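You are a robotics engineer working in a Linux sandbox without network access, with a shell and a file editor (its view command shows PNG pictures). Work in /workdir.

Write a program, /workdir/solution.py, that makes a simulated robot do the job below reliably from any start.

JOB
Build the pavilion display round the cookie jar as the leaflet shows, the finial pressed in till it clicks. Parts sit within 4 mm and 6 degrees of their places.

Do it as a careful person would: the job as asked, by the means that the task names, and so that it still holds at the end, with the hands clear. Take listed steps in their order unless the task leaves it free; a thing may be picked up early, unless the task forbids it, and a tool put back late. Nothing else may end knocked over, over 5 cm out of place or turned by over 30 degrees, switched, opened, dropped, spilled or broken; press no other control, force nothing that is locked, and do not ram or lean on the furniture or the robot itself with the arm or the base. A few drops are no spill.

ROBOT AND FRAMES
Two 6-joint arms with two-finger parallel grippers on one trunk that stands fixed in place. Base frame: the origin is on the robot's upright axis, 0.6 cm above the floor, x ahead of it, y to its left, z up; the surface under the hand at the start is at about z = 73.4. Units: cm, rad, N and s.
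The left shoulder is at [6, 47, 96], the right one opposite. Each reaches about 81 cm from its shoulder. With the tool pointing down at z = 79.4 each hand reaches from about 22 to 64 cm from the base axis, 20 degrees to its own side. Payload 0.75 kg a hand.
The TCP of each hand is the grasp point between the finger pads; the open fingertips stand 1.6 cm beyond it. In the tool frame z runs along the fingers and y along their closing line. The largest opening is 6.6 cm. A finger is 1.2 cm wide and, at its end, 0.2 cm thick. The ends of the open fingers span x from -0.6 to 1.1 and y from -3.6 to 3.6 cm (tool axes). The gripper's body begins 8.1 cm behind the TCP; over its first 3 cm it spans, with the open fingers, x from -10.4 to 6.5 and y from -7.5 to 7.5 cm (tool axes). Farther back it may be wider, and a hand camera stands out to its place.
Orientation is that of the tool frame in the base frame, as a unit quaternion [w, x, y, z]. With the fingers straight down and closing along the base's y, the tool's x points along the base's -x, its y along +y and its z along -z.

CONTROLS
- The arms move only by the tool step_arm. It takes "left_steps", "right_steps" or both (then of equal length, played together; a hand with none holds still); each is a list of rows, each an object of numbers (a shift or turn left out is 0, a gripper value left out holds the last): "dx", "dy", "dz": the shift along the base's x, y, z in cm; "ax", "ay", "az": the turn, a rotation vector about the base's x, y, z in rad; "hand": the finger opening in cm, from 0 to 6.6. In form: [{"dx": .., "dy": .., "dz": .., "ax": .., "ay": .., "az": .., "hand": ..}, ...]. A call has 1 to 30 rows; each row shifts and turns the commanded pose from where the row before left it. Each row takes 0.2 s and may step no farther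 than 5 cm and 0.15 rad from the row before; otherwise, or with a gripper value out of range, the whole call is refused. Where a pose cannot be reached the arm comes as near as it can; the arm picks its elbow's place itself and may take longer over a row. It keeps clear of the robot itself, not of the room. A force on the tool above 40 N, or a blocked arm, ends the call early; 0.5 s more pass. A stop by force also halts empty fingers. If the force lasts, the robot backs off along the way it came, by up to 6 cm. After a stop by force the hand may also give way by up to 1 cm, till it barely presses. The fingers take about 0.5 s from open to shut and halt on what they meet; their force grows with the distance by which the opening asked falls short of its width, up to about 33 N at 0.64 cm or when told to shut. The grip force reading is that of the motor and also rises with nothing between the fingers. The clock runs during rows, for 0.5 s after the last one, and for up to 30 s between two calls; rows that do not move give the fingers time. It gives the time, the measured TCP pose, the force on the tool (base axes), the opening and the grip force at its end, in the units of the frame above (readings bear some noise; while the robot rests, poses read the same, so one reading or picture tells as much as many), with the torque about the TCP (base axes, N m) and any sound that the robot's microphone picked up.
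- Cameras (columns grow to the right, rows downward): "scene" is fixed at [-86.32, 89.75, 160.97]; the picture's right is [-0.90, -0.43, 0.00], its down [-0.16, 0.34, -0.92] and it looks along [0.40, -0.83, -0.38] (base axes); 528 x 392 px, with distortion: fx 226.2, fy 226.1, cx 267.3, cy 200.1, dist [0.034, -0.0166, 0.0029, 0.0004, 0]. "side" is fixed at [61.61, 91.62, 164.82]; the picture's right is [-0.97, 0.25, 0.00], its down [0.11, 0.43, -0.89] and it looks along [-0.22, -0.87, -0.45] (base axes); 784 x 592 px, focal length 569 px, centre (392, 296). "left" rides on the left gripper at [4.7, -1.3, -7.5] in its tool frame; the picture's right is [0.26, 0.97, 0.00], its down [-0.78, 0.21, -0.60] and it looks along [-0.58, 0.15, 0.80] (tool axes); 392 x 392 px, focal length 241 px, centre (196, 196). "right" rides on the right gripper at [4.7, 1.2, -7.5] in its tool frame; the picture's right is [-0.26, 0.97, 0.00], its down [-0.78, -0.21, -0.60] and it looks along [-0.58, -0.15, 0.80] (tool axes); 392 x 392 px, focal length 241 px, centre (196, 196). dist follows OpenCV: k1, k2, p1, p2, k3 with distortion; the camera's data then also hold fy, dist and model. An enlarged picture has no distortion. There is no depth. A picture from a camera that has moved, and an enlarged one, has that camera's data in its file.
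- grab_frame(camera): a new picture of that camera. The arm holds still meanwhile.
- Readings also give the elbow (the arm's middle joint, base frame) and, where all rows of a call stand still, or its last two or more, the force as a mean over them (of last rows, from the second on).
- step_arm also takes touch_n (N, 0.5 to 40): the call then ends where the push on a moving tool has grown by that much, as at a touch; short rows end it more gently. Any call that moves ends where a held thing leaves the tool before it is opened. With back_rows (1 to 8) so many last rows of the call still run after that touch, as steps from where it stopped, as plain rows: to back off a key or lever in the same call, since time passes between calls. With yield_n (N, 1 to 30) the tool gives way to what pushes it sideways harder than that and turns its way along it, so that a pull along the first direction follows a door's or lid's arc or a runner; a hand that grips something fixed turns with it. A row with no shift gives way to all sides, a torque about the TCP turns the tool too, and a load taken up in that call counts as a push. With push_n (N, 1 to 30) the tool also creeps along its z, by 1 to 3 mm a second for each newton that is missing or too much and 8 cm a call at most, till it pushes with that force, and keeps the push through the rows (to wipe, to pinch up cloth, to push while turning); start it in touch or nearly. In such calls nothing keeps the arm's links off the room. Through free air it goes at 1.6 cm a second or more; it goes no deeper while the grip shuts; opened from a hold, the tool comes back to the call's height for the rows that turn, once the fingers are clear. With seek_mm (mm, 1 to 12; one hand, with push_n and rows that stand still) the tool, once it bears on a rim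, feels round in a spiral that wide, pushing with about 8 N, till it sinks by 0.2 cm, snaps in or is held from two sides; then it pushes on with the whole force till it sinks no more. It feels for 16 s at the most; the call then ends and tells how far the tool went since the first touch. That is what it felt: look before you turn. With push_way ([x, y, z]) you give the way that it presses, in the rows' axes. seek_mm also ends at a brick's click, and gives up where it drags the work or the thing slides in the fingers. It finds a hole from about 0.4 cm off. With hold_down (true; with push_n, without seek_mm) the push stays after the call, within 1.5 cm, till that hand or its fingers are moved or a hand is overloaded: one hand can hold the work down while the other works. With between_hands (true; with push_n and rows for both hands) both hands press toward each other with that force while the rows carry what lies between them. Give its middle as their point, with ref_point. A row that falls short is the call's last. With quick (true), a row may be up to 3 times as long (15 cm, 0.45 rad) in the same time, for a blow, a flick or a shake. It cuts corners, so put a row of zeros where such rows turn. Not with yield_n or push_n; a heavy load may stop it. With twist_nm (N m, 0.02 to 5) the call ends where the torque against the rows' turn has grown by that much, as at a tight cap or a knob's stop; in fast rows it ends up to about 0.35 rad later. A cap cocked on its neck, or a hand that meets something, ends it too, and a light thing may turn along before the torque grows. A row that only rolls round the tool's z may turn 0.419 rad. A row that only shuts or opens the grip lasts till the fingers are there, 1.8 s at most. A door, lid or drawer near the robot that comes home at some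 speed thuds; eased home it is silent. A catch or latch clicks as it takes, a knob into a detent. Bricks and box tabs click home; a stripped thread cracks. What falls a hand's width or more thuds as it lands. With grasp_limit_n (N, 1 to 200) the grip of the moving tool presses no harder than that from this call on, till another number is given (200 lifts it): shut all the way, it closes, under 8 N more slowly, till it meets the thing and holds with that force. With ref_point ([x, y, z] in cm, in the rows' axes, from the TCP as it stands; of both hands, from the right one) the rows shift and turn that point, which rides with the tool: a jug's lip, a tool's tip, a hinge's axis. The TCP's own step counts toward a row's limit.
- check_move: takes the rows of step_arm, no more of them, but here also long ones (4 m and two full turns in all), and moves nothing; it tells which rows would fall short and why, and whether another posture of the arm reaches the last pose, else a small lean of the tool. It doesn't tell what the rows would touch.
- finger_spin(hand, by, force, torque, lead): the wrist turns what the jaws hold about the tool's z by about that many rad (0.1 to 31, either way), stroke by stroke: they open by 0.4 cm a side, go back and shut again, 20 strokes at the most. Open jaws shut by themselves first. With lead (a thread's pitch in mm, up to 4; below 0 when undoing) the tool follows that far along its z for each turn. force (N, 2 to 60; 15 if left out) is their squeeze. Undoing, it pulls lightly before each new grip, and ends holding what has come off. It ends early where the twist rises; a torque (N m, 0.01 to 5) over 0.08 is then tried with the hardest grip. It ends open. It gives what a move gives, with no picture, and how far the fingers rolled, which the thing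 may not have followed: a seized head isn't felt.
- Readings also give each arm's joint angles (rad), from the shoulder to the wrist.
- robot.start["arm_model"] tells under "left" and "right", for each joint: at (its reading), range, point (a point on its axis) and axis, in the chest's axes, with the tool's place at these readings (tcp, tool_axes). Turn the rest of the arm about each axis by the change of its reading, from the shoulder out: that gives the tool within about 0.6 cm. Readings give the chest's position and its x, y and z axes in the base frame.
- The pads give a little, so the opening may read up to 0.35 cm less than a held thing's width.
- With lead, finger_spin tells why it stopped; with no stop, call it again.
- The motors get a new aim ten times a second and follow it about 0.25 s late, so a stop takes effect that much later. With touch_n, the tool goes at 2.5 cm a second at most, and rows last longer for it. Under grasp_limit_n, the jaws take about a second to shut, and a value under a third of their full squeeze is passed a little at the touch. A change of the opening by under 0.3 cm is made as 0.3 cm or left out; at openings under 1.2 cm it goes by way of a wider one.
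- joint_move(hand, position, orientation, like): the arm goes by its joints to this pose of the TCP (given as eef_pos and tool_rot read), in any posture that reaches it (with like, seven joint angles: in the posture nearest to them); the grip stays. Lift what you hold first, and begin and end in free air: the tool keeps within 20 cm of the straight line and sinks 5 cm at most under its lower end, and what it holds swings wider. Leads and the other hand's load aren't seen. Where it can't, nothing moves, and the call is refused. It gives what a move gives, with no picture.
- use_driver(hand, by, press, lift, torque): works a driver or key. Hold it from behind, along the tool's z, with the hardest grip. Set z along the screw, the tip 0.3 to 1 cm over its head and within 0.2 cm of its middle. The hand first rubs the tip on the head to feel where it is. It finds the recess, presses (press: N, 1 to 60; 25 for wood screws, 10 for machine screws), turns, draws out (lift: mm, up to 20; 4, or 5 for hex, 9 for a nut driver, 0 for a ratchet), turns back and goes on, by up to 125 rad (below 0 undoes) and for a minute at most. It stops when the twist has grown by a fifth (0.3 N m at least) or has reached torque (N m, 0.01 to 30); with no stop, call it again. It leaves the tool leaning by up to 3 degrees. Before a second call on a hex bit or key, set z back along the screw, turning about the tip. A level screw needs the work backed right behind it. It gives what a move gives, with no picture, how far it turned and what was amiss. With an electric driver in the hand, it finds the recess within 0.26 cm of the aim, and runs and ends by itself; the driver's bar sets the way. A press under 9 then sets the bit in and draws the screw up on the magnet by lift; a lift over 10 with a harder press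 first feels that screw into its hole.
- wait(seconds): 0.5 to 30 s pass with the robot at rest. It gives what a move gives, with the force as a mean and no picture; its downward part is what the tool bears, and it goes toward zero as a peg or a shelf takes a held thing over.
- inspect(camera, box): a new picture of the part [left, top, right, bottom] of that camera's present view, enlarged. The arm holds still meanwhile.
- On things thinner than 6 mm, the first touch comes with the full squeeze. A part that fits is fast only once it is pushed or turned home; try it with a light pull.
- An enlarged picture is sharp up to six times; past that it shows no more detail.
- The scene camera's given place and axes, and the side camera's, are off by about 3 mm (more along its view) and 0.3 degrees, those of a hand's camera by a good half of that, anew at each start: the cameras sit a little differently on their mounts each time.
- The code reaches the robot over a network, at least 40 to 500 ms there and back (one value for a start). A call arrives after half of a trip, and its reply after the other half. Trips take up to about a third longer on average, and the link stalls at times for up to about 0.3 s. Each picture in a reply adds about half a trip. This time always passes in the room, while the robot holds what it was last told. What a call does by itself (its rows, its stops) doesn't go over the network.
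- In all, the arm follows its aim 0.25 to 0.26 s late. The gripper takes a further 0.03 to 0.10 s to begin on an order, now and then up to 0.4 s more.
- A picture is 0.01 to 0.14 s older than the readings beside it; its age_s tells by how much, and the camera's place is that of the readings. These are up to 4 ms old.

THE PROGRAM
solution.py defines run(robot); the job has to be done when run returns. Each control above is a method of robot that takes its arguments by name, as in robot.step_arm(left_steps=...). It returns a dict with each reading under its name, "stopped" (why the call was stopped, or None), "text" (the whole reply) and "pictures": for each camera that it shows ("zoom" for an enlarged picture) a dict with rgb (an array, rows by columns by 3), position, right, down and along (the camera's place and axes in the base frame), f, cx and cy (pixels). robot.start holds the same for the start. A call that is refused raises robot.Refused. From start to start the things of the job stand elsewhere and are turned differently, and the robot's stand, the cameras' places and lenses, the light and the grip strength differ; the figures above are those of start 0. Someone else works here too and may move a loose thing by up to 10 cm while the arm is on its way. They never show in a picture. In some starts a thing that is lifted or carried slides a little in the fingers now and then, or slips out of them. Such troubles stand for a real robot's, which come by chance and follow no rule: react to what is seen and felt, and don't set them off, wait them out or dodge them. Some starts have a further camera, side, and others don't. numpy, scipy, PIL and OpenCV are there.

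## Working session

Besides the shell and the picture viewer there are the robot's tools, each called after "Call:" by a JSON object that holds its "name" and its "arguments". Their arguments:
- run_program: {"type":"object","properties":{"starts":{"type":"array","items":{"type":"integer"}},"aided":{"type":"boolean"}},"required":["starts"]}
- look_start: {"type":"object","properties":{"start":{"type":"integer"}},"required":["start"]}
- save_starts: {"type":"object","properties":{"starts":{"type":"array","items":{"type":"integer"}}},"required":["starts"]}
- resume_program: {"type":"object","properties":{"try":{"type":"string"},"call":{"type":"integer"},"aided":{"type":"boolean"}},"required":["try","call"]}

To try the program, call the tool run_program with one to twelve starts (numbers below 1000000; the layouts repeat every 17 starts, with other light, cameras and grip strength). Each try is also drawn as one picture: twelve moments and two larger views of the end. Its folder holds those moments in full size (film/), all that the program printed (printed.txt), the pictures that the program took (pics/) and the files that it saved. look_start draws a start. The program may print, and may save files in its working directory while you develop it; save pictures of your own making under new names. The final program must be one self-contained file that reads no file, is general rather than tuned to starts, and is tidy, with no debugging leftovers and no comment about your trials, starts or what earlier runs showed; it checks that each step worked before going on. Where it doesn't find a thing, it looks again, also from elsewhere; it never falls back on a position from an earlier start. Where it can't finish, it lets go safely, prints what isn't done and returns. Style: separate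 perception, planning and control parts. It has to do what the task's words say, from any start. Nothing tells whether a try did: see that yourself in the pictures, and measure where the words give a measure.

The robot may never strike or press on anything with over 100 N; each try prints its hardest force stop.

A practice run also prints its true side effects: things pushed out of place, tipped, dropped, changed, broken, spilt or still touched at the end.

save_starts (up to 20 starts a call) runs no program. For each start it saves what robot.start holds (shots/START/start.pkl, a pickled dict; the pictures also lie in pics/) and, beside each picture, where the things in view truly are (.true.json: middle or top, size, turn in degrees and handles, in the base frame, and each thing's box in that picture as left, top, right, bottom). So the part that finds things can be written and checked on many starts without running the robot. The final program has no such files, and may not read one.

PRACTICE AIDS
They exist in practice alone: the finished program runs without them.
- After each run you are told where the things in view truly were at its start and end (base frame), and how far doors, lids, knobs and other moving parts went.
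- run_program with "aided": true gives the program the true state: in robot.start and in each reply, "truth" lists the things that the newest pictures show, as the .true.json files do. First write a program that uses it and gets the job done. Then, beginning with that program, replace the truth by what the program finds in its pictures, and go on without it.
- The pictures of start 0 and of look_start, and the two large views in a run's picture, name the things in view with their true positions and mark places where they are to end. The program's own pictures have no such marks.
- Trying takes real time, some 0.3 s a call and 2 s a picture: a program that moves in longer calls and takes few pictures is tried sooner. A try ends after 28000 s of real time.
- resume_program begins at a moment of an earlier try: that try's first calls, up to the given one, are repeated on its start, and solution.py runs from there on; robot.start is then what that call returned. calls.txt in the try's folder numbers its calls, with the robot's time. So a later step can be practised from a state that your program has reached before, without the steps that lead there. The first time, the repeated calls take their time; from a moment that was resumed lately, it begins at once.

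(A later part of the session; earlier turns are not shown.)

View /workdir/runs/025_start620214/film.png

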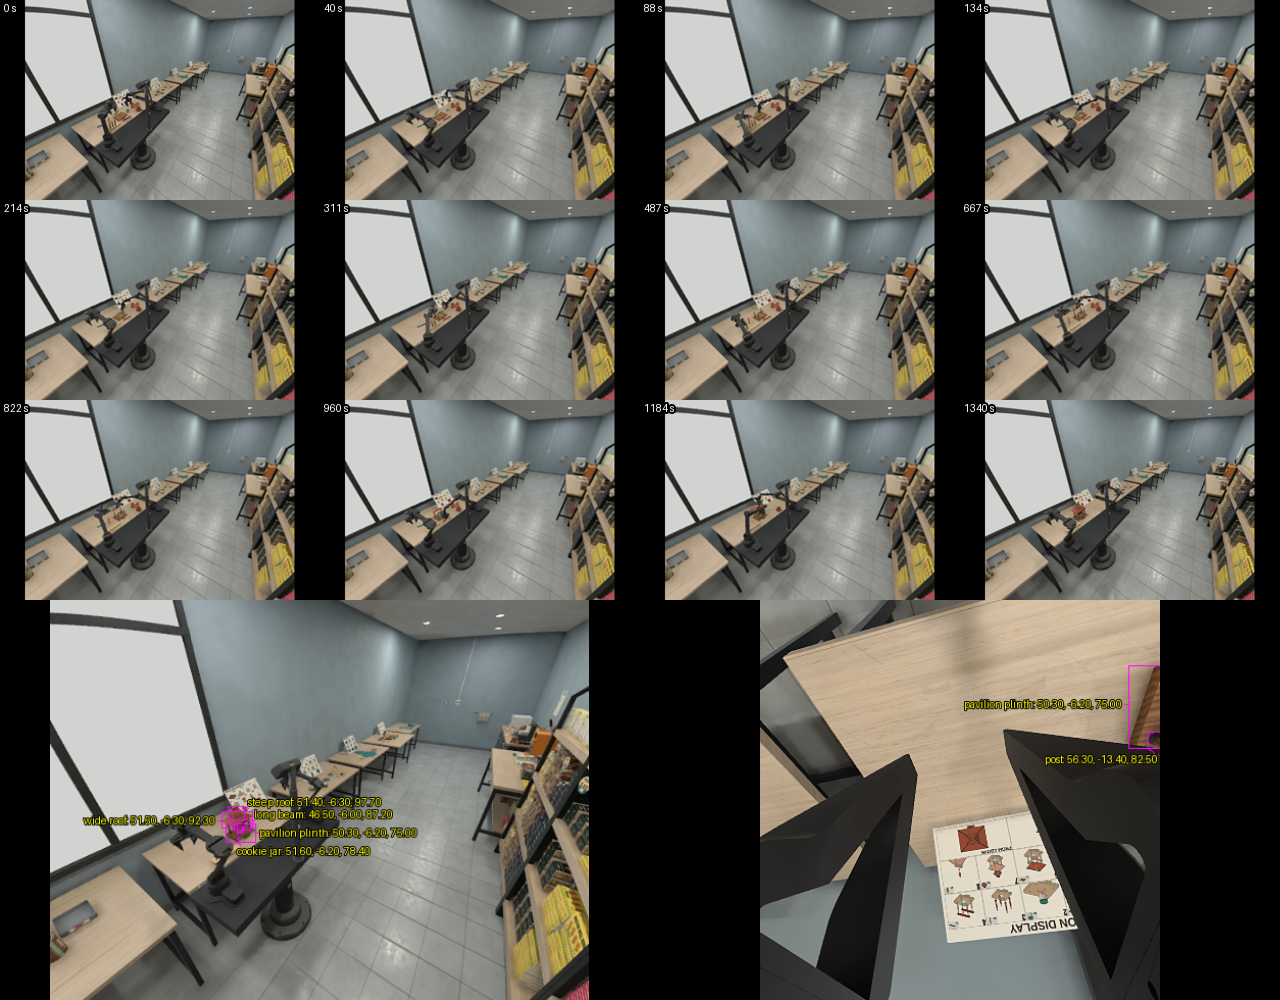

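View /workdir/runs/025_start408768/film.png

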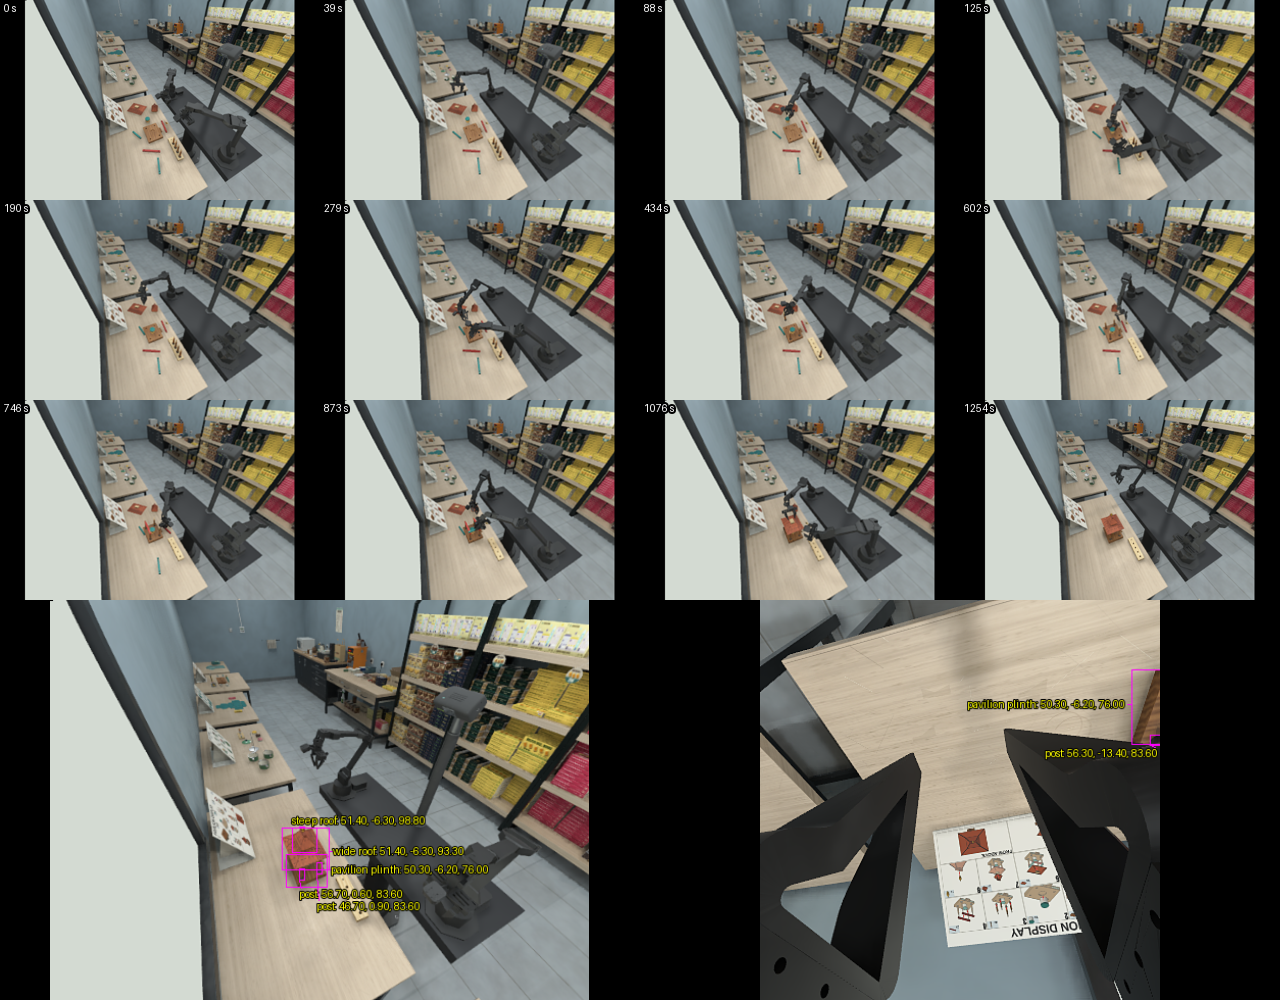

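```bash
cd /workdir; cat src/60_control.py src/65_handling.py; for r in runs/025_*; do n=${r##*start}; [ $n = 345950 ] || echo $n $(grep joint_move $r/calls.txt | awk '{print $1}') "| pics" $(ls $r/pics/*.png | wc -l); done
```

```text
# =============================================================================
# Control: moving one arm
# =============================================================================


class Setback(Exception):
    """A step did not work, and may be tried anew."""


class Arm:
    """Drives one arm, against the friction in its joints, to where the world believes it should be."""

    # How far a joint's command must lead its reading, at least, to move it up or down its range.
    # To raise the arm, the shoulder needs more lead for each centimetre of reach: its droop.
    LEAD_UP = np.radians([0.1, -0.4, 0.15, 0.12, 0.12, 0.12])
    LEAD_DOWN = np.radians([-0.1, 0.15, -0.5, -0.12, -0.12, -0.12])
    DROOPS = np.radians([0.03, 0.07])
    GREATEST_LEAD = np.radians([0.8, 4.5, 2.2, 1.3, 1.3, 1.3])
    AT_REST, HARDEST_PRESS = 0.0012, 35
    ROW_SHIFT, ROW_TURN = 4.0, 0.13

    def __init__(self, robot, world, hand):
        self.robot, self.world, self.hand = robot, world, hand
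        self.signs = np.array([-1, 1, 1, -1, 1, -1]) if hand.name == "left" else np.ones(6)
        self.clicked, self.adrift, self.droop = False, True, self.DROOPS.mean()
        self._read(robot.start)
        self.command = hand.readings

    @property
    def _reach(self):
        return norm((withdrawn(self.hand.world, HAND_LENGTH / 2)[:3, 3] - self.hand.shoulder)[:2])

    @property
    def _lead_down(self):
        return self.LEAD_DOWN - (0, self.droop * self._reach, 0, 0, 0, 0)

    def _read(self, reply):
        name = self.hand.name
        self.world.move(self.hand, np.delete(reply[name + "_joint angles"], 2) * self.signs)
        self.hand.opening = reply[name + "_width"]
        self.force = np.array(reply[name + "_contact_force"])
        self.clicked |= any(sound in reply["text"] for sound in ("click", "snap"))

    def _call(self, control, **arguments):
        try:
            reply = control(**arguments)
        except self.robot.Refused as refusal:
            raise Setback(f"the {self.hand.name} arm refused a move") from refusal
        self._read(reply)
        return reply

    def anchor(self):
        """Sets the command anew, so that it is known exactly. Only for use in free air."""
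        q = self.hand.readings + (self.LEAD_UP + self._lead_down) / 2
        T = forward(self.hand.shoulder, q)
        self._call(self.robot.joint_move, hand=self.hand.name, position=T[:3, 3].tolist(),
                   orientation=np.roll(Rotation.from_matrix(T[:3, :3]).as_quat(), 1).tolist(),
                   like=np.insert(q * self.signs, 2, 0).tolist())
        self.command, self.adrift = q, False

    def _send(self, commands, opening=None, **options):
        """Plays one row for each of the joint commands."""
        poses = [forward(self.hand.shoulder, q) for q in [self.command, *commands]]
        rows = [dict(zip(("dx", "dy", "dz", "ax", "ay", "az"), twist_to(A, B).tolist()))
                for A, B in zip(poses, poses[1:])]
        if opening is not None:
            rows[0]["hand"] = float(np.clip(opening, 0, WIDEST))
        reply = self._call(self.robot.step_arm, **{self.hand.name + "_steps": rows}, **options)
        if reply["stopped"] or "out of reach" in reply["text"]:
            self.command, self.adrift = self.hand.readings, True
            raise Setback(f"the {self.hand.name} arm stopped short")
        self.command = commands[-1]

    def grip(self, opening):
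        if abs(opening - self.hand.opening) > 0.3:
            self._send([self.command] * 2, opening)

    def release(self, opening):
        self.relax()
        self.grip(opening)

    def relax(self):
        """Stops pressing on whatever the tool bears on."""
        readings = self.hand.readings
        self._ramp(readings + np.clip(self.command - readings, self._lead_down, self.LEAD_UP))

    def _ramp(self, *commands):
        """Plays rows that lead through each of these joint commands."""
        self._send(np.vstack([np.linspace(a, b, 2 + int(np.abs(b - a).max() / 0.03))[1:]
                              for a, b in zip((self.command, *commands), commands)]))

    def follow(self, path, pace=1.0, **options):
        """Moves along a dense path of joints, easing in and out."""
        path = np.array(path) - self.hand.offsets
        if not np.isfinite(path).all():
            raise Setback(f"the {self.hand.name} arm cannot reach")
        path += np.linspace(1, 0, len(path))[:, None] * (self.command - path[0])
        poses = [forward(self.hand.shoulder, q) for q in path]
        steps = np.array([twist_to(A, B) for A, B in zip(poses, poses[1:])])
        rows = np.r_[0, np.cumsum(np.max([norm(steps[:, :3]) / self.ROW_SHIFT, norm(steps[:, 3:]) / self.ROW_TURN,
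                                          np.abs(np.diff(path, axis=0)).max(1) / self.ROW_TURN], axis=0))] / pace
        for share in np.array_split(np.linspace(0, rows[-1], 1000), int(rows[-1] / 25) + 1):
            speed = np.convolve(np.ones(int(np.ptp(share)) + 1), np.ones(3))
            marks = share[0] + np.ptp(share) * np.cumsum(np.r_[speed, 0]) / speed.sum()
            self._send(np.transpose([np.interp(marks, rows, joint) for joint in path.T]), **options)
        self.adrift |= (np.abs(self.command - self.hand.readings) > self.GREATEST_LEAD).any()

    def _error(self, target):
        error = self.hand.posture(target) - self.hand.joints
        if not np.abs(error).max() < 0.6:
            raise Setback(f"the {self.hand.name} arm cannot reach")
        return error

    def step_to(self, target):
        """One short move toward a pose of the tool."""
        hand, error = self.hand, self._error(target)
        lead, lift = self.command - hand.readings, hand.readings[1]
        lead = np.where(error > self.AT_REST, np.maximum(lead, self.LEAD_UP), lead)
        lead = np.where(error < -self.AT_REST, np.minimum(lead, self._lead_down), lead)
        self._ramp(hand.readings + lead, hand.readings + lead + error)
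        if hand.readings[1] < lift - 3 * self.AT_REST:
            droop = np.clip((hand.readings[1] - self.command[1]) / self._reach, *self.DROOPS)
            self.droop += 0.25 * (droop - self.droop)

    def settle(self, target, points, play):
        """Steps till points that ride on the tool are, sideways, within the play of their places at target."""
        for _ in range(8):
            off = apply(self.hand.tool.world, points) - apply(target, points)
            if norm(off[:, :2]).max() < play and np.abs(off[:, 2]).max() < 0.3:
                return True
            self.step_to(target)
        return False

    def glide(self, target, step, push=7.0):
        """Moves straight to a pose in short steps, unless something pushes back harder than push.

        It gives the distance that is left.
        """
        start = self.hand.tool.world
        left = length = norm((target - start)[:3, 3])
        way = unit((target - start)[:3, 3])
        friction = 5 + 8 * norm(way[:2])
        for _ in range(int(length / step + push / 3) + 8):
            if left < 0.1 + 0.1 * step:
                break
            self.step_to(twisted(target, twist_to(target, start) * beyond(left, step) / length))
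            before, left = left, (target - self.hand.tool.world)[:3, 3] @ way
            if -self.force @ way > friction + push and before - left < 0.6 * min(before, step):
                self.relax()
                break
        return left

    def press(self, depth):
        """Presses straight down, ever harder but no deeper than this, till something clicks; tells whether it did."""
        start = self.hand.tool.world
        for _ in range(40):
            sunk = (start - self.hand.tool.world)[2, 3]
            if self.clicked or sunk > depth or norm(self.force) > self.HARDEST_PRESS:
                break
            self._ramp(self.command + self._error(shifted(start, -(sunk + 0.25) * UP)))
        self.relax()
        return self.clicked


# =============================================================================
# Control: looking about, and picking up, setting down and drawing along the parts
# =============================================================================


class Handler:
    """Carries out planned moves and strokes with both arms, and checks each by sight and touch."""

    JUST_GRIPPED = spread((0.2, 0.04, 0.2), (0.012, 0.04, 0.012))
    # Where to aim, try after try, from where a seat seems to be: x is along the line of sight.
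    PROBES = 0.17 * np.array([0 * X, 0 * X, X, -X, 2 * X, -2 * X, Y, -Y])

    def __init__(self, robot, world):
        self.world, self.vision = world, Vision(robot, world)
        self.arms = {hand: Arm(robot, world, hand) for hand in world.hands}

    @property
    def clicked(self):
        """Whether a click was heard since the last part was taken up."""
        return any(arm.clicked for arm in self.arms.values())

    # ---- Getting about

    def travel(self, hand, goal):
        """Takes a hand to a posture, if there is a clear route; tells whether there was."""
        arm, path = self.arms[hand], route(self.world, hand, goal) if in_range(hand, goal, 0.8) else None
        if path is not None:
            arm.follow(path, 0.6 if self.world.held_by(hand) else 1.0)
            if arm.adrift:
                arm.anchor()
        return path is not None

    def park(self, hand):
        """Draws an arm back; the other one makes way if it has to."""
        return (np.abs(PARKED - hand.joints).max() < 0.1 or self.travel(hand, PARKED)
                or self.travel(self.world.other(hand), PARKED) and self.travel(hand, PARKED))

    def reach(self, hand, goal):
        """Takes a hand to a posture, with the other arm out of its way."""
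        self.park(self.world.other(hand))
        if not self.travel(hand, goal):
            raise Setback(f"the {hand.name} arm has no clear way")

    def recover(self):
        """Notes what has left the fingers, and frees an arm that was stopped."""
        for hand, arm in self.arms.items():
            with suppress(Setback):
                if arm.adrift:
                    arm.follow(straight(hand, hand.joints, 5 * UP), 0.3)
            with suppress(Setback):
                if arm.adrift:
                    arm.anchor()
            if self.world.held_by(hand) and hand.opening < 0.35:
                self.world.lose(self.world.held_by(hand))

    # ---- Looking

    def wake(self):
        """Raises both arms from where they start, and parks them."""
        for hand, arm in self.arms.items():
            arm.anchor()
            arm.follow(straight(hand, hand.joints, max(self.world.level + TALLEST + 4 - hand.world[2, 3], 1) * UP))
        for hand, arm in self.arms.items():
            arm.follow(np.linspace(hand.joints, PARKED, 30))

    def look(self, hand, spot, elevation=1.35):
        """Looks at a spot on the table from high up; gives the picture, or None if the hand cannot see it."""
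        posture = lookout(self.world, hand, spot, elevation)
        if posture is None:
            return None
        self.reach(hand, posture)
        self.arms[hand].grip(WIDEST)
        picture = self.vision.shoot(hand)
        self.vision.review(picture)
        return picture

    def survey(self):
        """Looks over the whole table, and gives the pictures."""
        pictures = [self.look(hand, *beat) for hand in self.world.hands[::-1] for beat in BEATS[hand.name]]
        return [picture for picture in pictures if picture]

    def search(self, part):
        """Looks from one place after another till a lost thing is found."""
        for hand, spot in search_spots(self.world, part):
            if not part.known:
                self.look(hand, spot)

    def confirm(self, hand, part):
        """Makes sure that a part ahead of a hand is still where the hand is going."""
        before = part.world
        seen = self.vision.review(self.vision.shoot(hand))
        change = twist_to(before, part.world)
        missed = [link for link in part.chain() if isinstance(link, Part) and link not in seen]
        if part in missed and part.known:
            self.world.lose(missed[-1])
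        if part in missed or norm(change[:3]) > 2 or norm(change[3:]) > 0.3:
            raise Setback(f"the {part.kind.name} is not where it was")

    def post_watcher(self, move):
        """Brings the free hand's camera to where it sees a move's end from the side; None if it cannot."""
        watcher = self.world.other(move.hand)
        for posture in watching_postures(self.world, move):
            self.arms[watcher].grip(WIDEST)
            if self.travel(watcher, posture):
                self.vision.review(self.vision.shoot(watcher))
                return watcher
        return None

    def pictures(self, move, watcher):
        pictures = [self.vision.shoot(move.hand)]
        if watcher:
            pictures.insert(0, self.vision.zoom(watcher, scene_of(self.world, move), 1))
        return pictures

    def measure(self, move, watcher):
        """Looks at a held part and at its seat, with its own hand's camera and the watcher's."""
        seen = self.vision.watch(move.part, move.base, self.pictures(move, watcher))
        if move.part not in seen:
            raise Setback(f"the {move.part.kind.name} does not show in the fingers")
        if watcher and len(seen) == 1:
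            self.world.lose(move.base)
            raise Setback(f"the {move.base.kind.name} is not where it was")

    # ---- Moving parts

    def carry(self, move):
        """Makes a move. A part that cannot be set down as planned is put back."""
        part = move.part
        back = last = move._replace(base=part.parent, place=part.local)
        self.take(move)
        for leg in (move, move, back, back):
            try:
                self.lift(last)
                last = leg
                self.lay_down(leg) if leg.base is self.world.table else self.seat(leg)
                break
            except Setback:
                self.recover()
                if part.parent is not move.hand.tool:
                    raise
        else:
            self.abandon(move)
        if last is back:
            raise Setback(f"the {part.kind.name} could not be set down where it should go")

    def approach(self, move):
        """Brings the open fingers round a part."""
        hand, part, arm, kind = move.hand, move.part, self.arms[move.hand], move.part.kind

        def tool(back):
            return withdrawn(part.world @ move.grasp, back)

        self.reach(hand, hand.posture(tool(standoff(kind))))
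        arm.grip(move.opening)
        for back in (standoff(kind) - 2, 0):
            self.confirm(hand, part)
            arm.settle(tool((tool(0) - hand.tool.world)[:3, 3] @ tool(0)[:3, 2]), [FINGERTIP], 0.3)
            if arm.glide(tool(back), 0.9) > 0.45:
                self.look_again(move)
                raise Setback(f"the fingers met something on the way to the {kind.name}")
        arm.settle(tool(0), [FINGERTIP], 0.15)

    def take(self, move):
        """Shuts the fingers on a part."""
        hand, part, arm = move.hand, move.part, self.arms[move.hand]
        self.approach(move)
        arm.grip(0)
        if abs(hand.opening - move.width) > 0.5:
            arm.grip(move.opening)
            self.look_again(move)
            raise Setback(f"the fingers missed the {part.kind.name}")
        slip = twist_to(pose(), inverse(hand.tool.world) @ part.world @ move.grasp) * (1, 0, 1, 0, 1, 0)
        centred = hand.tool.world @ twisted(pose(), slip) @ inverse(move.grasp)
        self.world.put(part, hand.tool, centred, self.JUST_GRIPPED)
        for each in self.arms.values():
            each.clicked = False

    def back_off(self, move):
        """Draws the open fingers back from a move's part."""
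        self.arms[move.hand].glide(withdrawn(move.hand.tool.world, standoff(move.part.kind)), 1.7, 15)

    def look_again(self, move):
        """Leaves a part that could not be taken, and checks it and its neighbours from above."""
        self.back_off(move)
        self.look(move.hand, move.part.middle)

    def lift(self, move):
        """Raises a held part clear of a move's end, if it is there."""
        off = misfit(self.world, move)
        if norm(off[:, :2]).min() < 3:
            rise = beyond(entry_depth(self.world, move) + 1.3, off[:, 2].min())
            self.arms[move.hand].glide(shifted(move.hand.tool.world, rise * UP), 0.7, 15)

    def lay_down(self, move):
        world, hand, part, arm = self.world, move.hand, move.part, self.arms[move.hand]
        self.vision.watch(part, None, self.pictures(move, None))
        self.reach(hand, hand.posture(holding(world, move, HOVER)))
        self.vision.watch(part, None, self.pictures(move, None))
        arm.glide(holding(world, move, 0.6), 0.9)
        if self.lower(move) > 0.7:
            raise Setback(f"something lies under the {part.kind.name}")
        arm.release(move.opening)
        world.put_on_table(part, part.kind.resting(part.world, world.level), 0.3, 0.1)
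        self.back_off(move)
        self.confirm(hand, part)

    def seat(self, move):
        """Brings a held part over its seat, first above all that stands there, and works it in."""
        world, hand, part = self.world, move.hand, move.part
        high, low = hover_heights(world, move)
        self.vision.watch(part, None, self.pictures(move, None))
        self.reach(hand, hand.posture(holding(world, move, high)))
        before = move.base.world
        watcher = self.post_watcher(move)
        if not move.base.known or norm(twist_to(before, move.base.world) * (1, 1, 1, 8, 8, 8)) > 3:
            raise Setback(f"the {move.base.kind.name} is not where it was")
        self.arms[hand].glide(holding(world, move, low), 2.5)
        sight = heading(part.middle - (watcher or hand).camera.world[:3, 3])
        for aside in self.PROBES @ rot_z(sight).T:
            self.measure(move, watcher)
            if self.insert(move, watcher, aside):
                return self.let_go(move, watcher)
            self.lift(move)
        raise Setback(f"the {part.kind.name} would not go in")

    def insert(self, move, watcher, aside):
        """Lines a held part up just over its seat, starts it in, and takes it home if it has entered."""
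        world, arm, part, kind = self.world, self.arms[move.hand], move.part, move.part.kind

        def aim(height):
            return shifted(holding(world, move, kind.lead + height), aside)

        arm.settle(aim(max(misfit(world, move)[:, 2].mean() - kind.lead, 1)), apply(part.local, kind.mates), 0.4)
        arm.glide(aim(0.6), 1.2)
        self.measure(move, watcher)
        arm.settle(aim(0.35), apply(part.local, kind.mates), kind.play)
        arm.glide(aim(-0.45), 0.3, 4)
        self.measure(move, watcher)
        off = misfit(world, move)
        return norm(off[:, :2]).max() < 0.5 and off[:, 2].max() < kind.lead - 0.15 and self.lower(move) < 0.35

    def lower(self, move):
        """Lowers a held part till it bears, and gives its height over its place."""
        self.arms[move.hand].glide(holding(self.world, move, -0.25), 0.5, 4)
        return misfit(self.world, move)[:, 2].mean()

    def let_go(self, move, watcher):
        """Opens the fingers, draws them back, and checks that the part sits in its seat."""
        world, part, arm = self.world, move.part, self.arms[move.hand]
        clicked = part.kind is FINIAL and arm.press(0.3)
        arm.release(move.opening)
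        world.put(part, move.base, destination(world, move), Vision.UNSETTLED)
        part.seat = move.place if clicked else None
        self.back_off(move)
        pictures = self.pictures(move, watcher)
        self.vision.watch(None, move.base, pictures)
        verdicts = [self.vision.track(part, picture) for picture in pictures]
        if not clicked and (False in verdicts or True not in verdicts):
            world.lose(part)
            raise Setback(f"the {part.kind.name} does not show where it was put")
        if not clicked and not fits(world, move):
            raise Setback(f"the {part.kind.name} is not home")
        world.put(part, move.base, destination(world, move), World.IN_SEAT)
        part.seat = move.place
        for picture in pictures:
            self.vision.track(part, picture)

    def press_home(self, move):
        """Narrows the fingers round the finial's spike, and presses on its shoulder till it clicks."""
        arm = self.arms[move.hand]
        self.approach(move)
        arm.grip(move.width)
        with suppress(Setback):
            if arm.glide(shifted(move.part.world @ move.grasp, -1.1 * UP), 0.3, 2) > 0.15:
                arm.press(0.6)
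        arm.release(move.opening)
        self.back_off(move)
        if not self.clicked:
            raise Setback("the finial did not click")

    def abandon(self, move):
        """Lowers a held part onto whatever is below it, and lets go."""
        hand, arm = move.hand, self.arms[move.hand]
        with suppress(Setback):
            arm.glide(shifted(hand.tool.world, (self.world.level - move.part.skin[:, 2].min()) * UP), 0.5, 4)
        self.world.lose(move.part)
        arm.release(move.opening)
        self.back_off(move)

    def draw(self, stroke):
        """Bears on a part with the shut fingertips and draws it along the table."""
        hand, part, arm = stroke.hand, stroke.part, self.arms[stroke.hand]
        self.reach(hand, hand.posture(shifted(part.world @ stroke.tools[0], 4 * UP)))
        self.confirm(hand, part)
        arm.grip(0)
        tools = part.world @ stroke.tools
        arm.settle(shifted(tools[0], 3 * UP), [FINGERTIP], 0.2)
        arm.glide(shifted(tools[0], -0.3 * UP), 0.5, 4)
        path = hand.posture(shifted(tools, (hand.tool.world - tools[0])[:3, 3]))
        part.local = shifted(part.local, stroke.shift)
        self.world.lose(part)
        arm.adrift = True
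        arm.follow(path, 0.1, push_n=4, push_way=[0, 0, -1])
        self.recover()


132109 1 3 130 197 | pics 211
1384 1 3 112 171 310 453 661 | pics 217
140980 1 3 39 475 507 650 | pics 206
167374 1 3 260 594 | pics 211
408768 1 3 35 110 371 567 | pics 191
620214 1 3 115 133 149 179 638 938 994 | pics 274
884375 1 3 102 | pics 183
911852 1 3 | pics 188
974689 1 3 332 | pics 194
986144 1 3 97 139 | pics 205
996500 1 3 | pics 198
```

```bash
cd /workdir; ls runs/025_start620214/pics | grep png | sed 's/.png//' | tr '\n' ' ' | cut -c1-3000; cat dev/mont.py; python dev/mont.py /tmp/m.png $(ls runs/025_start620214/pics/*.png | sed -n '18,113p') -c 12 -s 0.35
```

```text
000_left 000_right 000_scene 000_side 010_right 011_zoom 012_zoom 013_zoom 014_zoom 015_zoom 016_zoom 017_zoom 020_right 021_zoom 023_right 026_right 028_right 029_zoom 032_right 033_zoom 034_zoom 036_right 037_zoom 042_left 043_zoom 045_left 046_zoom 049_left 051_left 054_left 058_right 062_right 074_right 078_left 081_right 082_zoom 085_right 086_zoom 098_right 099_zoom 1001_right 1015_right 1020_left 1023_right 1024_zoom 1027_right 1028_zoom 1033_right 1034_zoom 1047_right 1048_zoom 1053_right 1056_right 1065_right 1069_left 1073_right 1074_zoom 1077_right 1078_zoom 1088_right 1089_zoom 108_right 109_zoom 1101_right 1102_zoom 1106_right 1109_right 1118_right 1124_left 1127_right 1128_zoom 1132_right 1133_zoom 1139_right 113_right 1140_zoom 1150_right 1151_zoom 1155_right 1160_right 1168_right 1172_left 1175_right 1176_zoom 1179_right 1180_zoom 1183_right 1184_zoom 1200_right 1201_zoom 140_right 141_zoom 144_right 161_right 162_zoom 165_right 179_right 180_zoom 185_left 188_left 206_left 211_right 213_left 214_zoom 217_left 218_zoom 228_left 229_zoom 249_left 250_zoom 253_left 255_left 274_left 278_right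 282_left 283_zoom 286_left 287_zoom 291_left 292_zoom 305_left 306_zoom 310_right 316_right 331_right 336_left 341_right 342_zoom 345_right 346_zoom 357_right 358_zoom 374_right 375_zoom 381_left 386_left 402_left 408_right 414_left 415_zoom 418_left 419_zoom 430_left 431_zoom 443_left 444_zoom 449_right 453_right 463_right 468_left 470_right 471_zoom 475_right 476_zoom 493_right 494_zoom 498_right 499_zoom 501_right 502_zoom 521_right 522_zoom 531_right 532_zoom 535_right 536_zoom 551_right 552_zoom 556_right 557_zoom 559_right 560_zoom 570_right 571_zoom 576_right 577_zoom 582_right 583_zoom 598_right 599_zoom 604_right 605_zoom 608_right 609_zoom 630_right 631_zoom 637_right 638_zoom 640_right 641_zoom 650_right 651_zoom 655_right 656_zoom 663_right 664_zoom 678_right 679_zoom 684_right 689_left 691_right 692_zoom 695_right 696_zoom 706_right 707_zoom 714_right 715_zoom 720_right 721_zoom 731_right 732_zoom 740_right 741_zoom 747_right 748_zoom 753_right 754_zoom 761_right 762_zoom 764_right 765_zoom 772_right 773_zoom 781_right 782_zoom 786_right 787_zoom 793_right 794_zoom 803_right 804_zoom 808_right 809_zoom 820_right 821_zoom 826_right 827_zoom 830_right 831_zoom 837_right 838_zoom 849_right 850_zoom 854_left 860_left 868_left 871_left 881_left 884_right 887_right 900_right 905_left 907_right 908_zoom 911_right 912_zoom 922_right 923_zoom 937_right 938_zoom 943_left 946_left 954_left 959_right 961_left 962_zoom 965_left 966_zoom 974_left 975_zoom 990_left 991_zoom 996_right 
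import sys,cv2,numpy as np,argparse,os
p=argparse.ArgumentParser();p.add_argument('out');p.add_argument('files',nargs='+');p.add_argument('-c',type=int,default=3);p.add_argument('-s',type=float,default=1);p.add_argument('-r',action='store_true')
a=p.parse_args()
ims=[]
for f in a.files:
    im=cv2.imread(f)
    if a.r: im=im[::-1,::-1].copy()
    im=cv2.resize(im,None,fx=a.s,fy=a.s,interpolation=cv2.INTER_CUBIC if a.s>1 else cv2.INTER_AREA)
    cv2.putText(im,os.path.basename(f)[:-4],(3,14),0,0.45,(0,255,255),1)
    ims.append(im)
h=max(i.shape[0] for i in ims);w=max(i.shape[1] for i in ims)
ims=[cv2.copyMakeBorder(i,0,h-i.shape[0],0,w-i.shape[1],0) for i in ims]
while len(ims)%a.c: ims.append(ims[0]*0)
cv2.imwrite(a.out,np.vstack([np.hstack(ims[i:i+a.c]) for i in range(0,len(ims),a.c)]))
```

View /tmp/m.png

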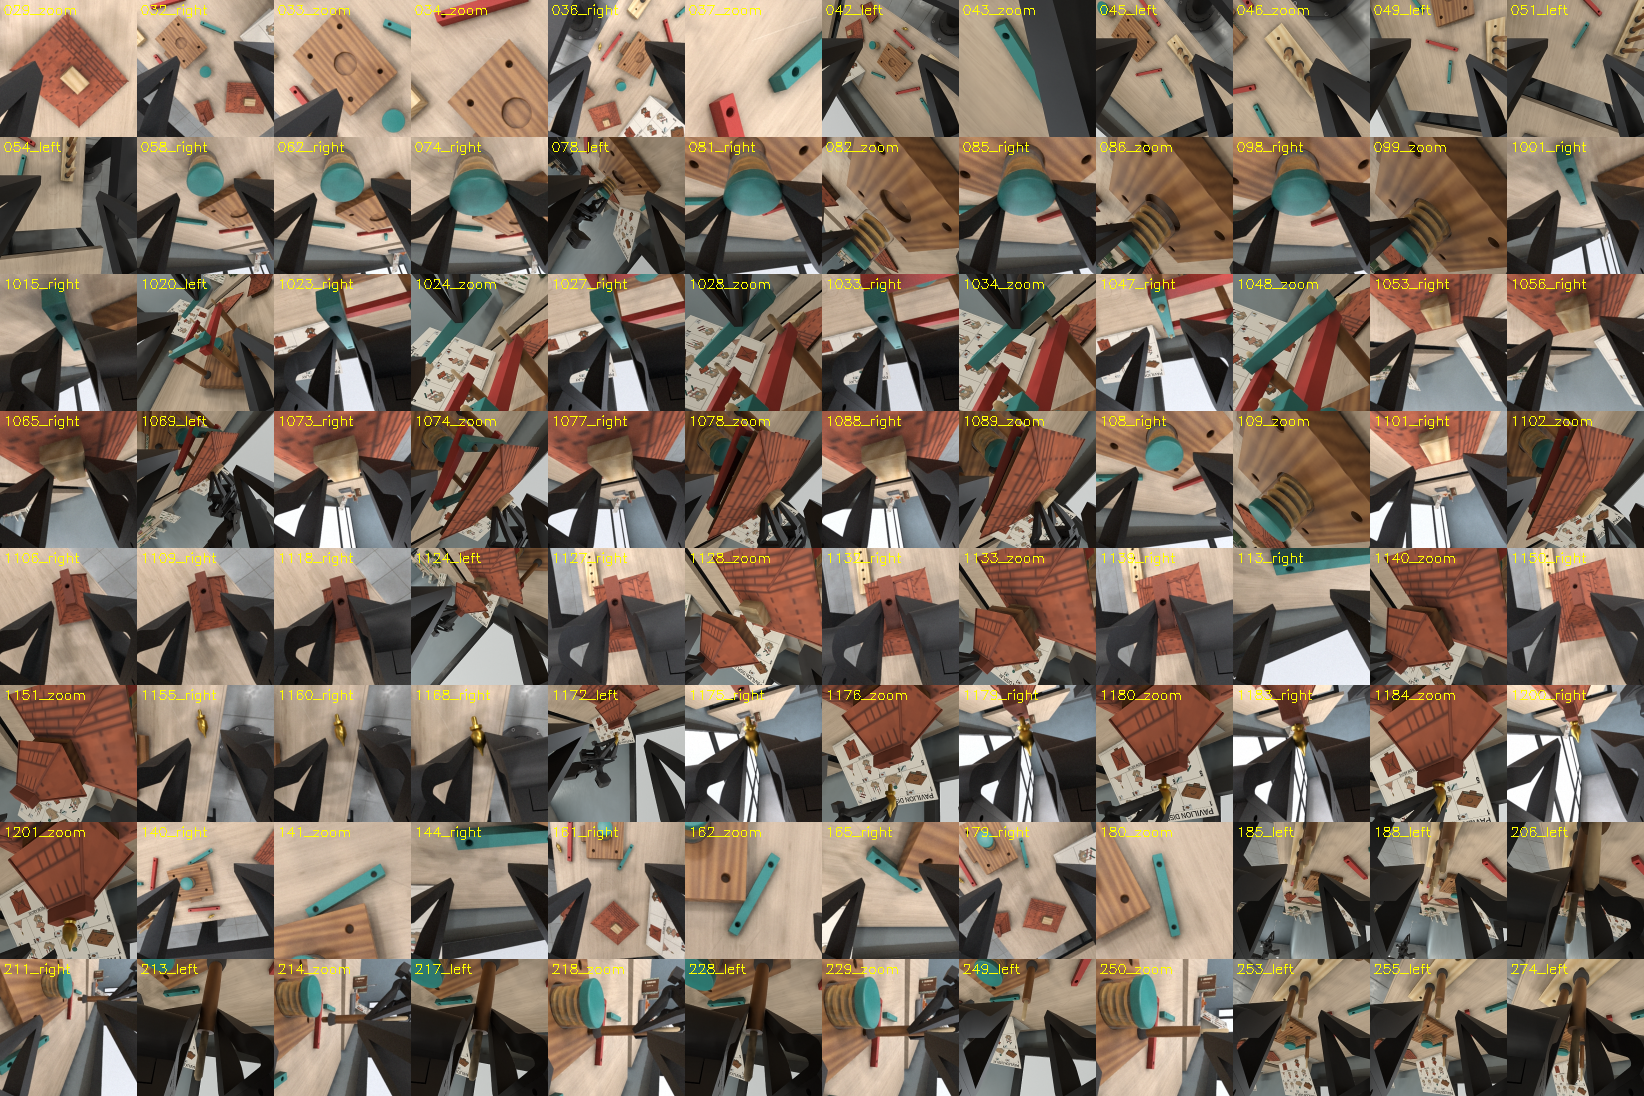

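```bash
cd /workdir; python dev/mont.py /tmp/m.png $(ls runs/025_start620214/pics/*.png | awk -F/ '{split($NF,a,"_"); if (a[1]+0>=449 && a[1]+0<=854) print}' | grep -E "zoom|left|449|453|463|470|493|684|691|849") -c 8 -s 0.5 -r
```

```text
(no output)
```

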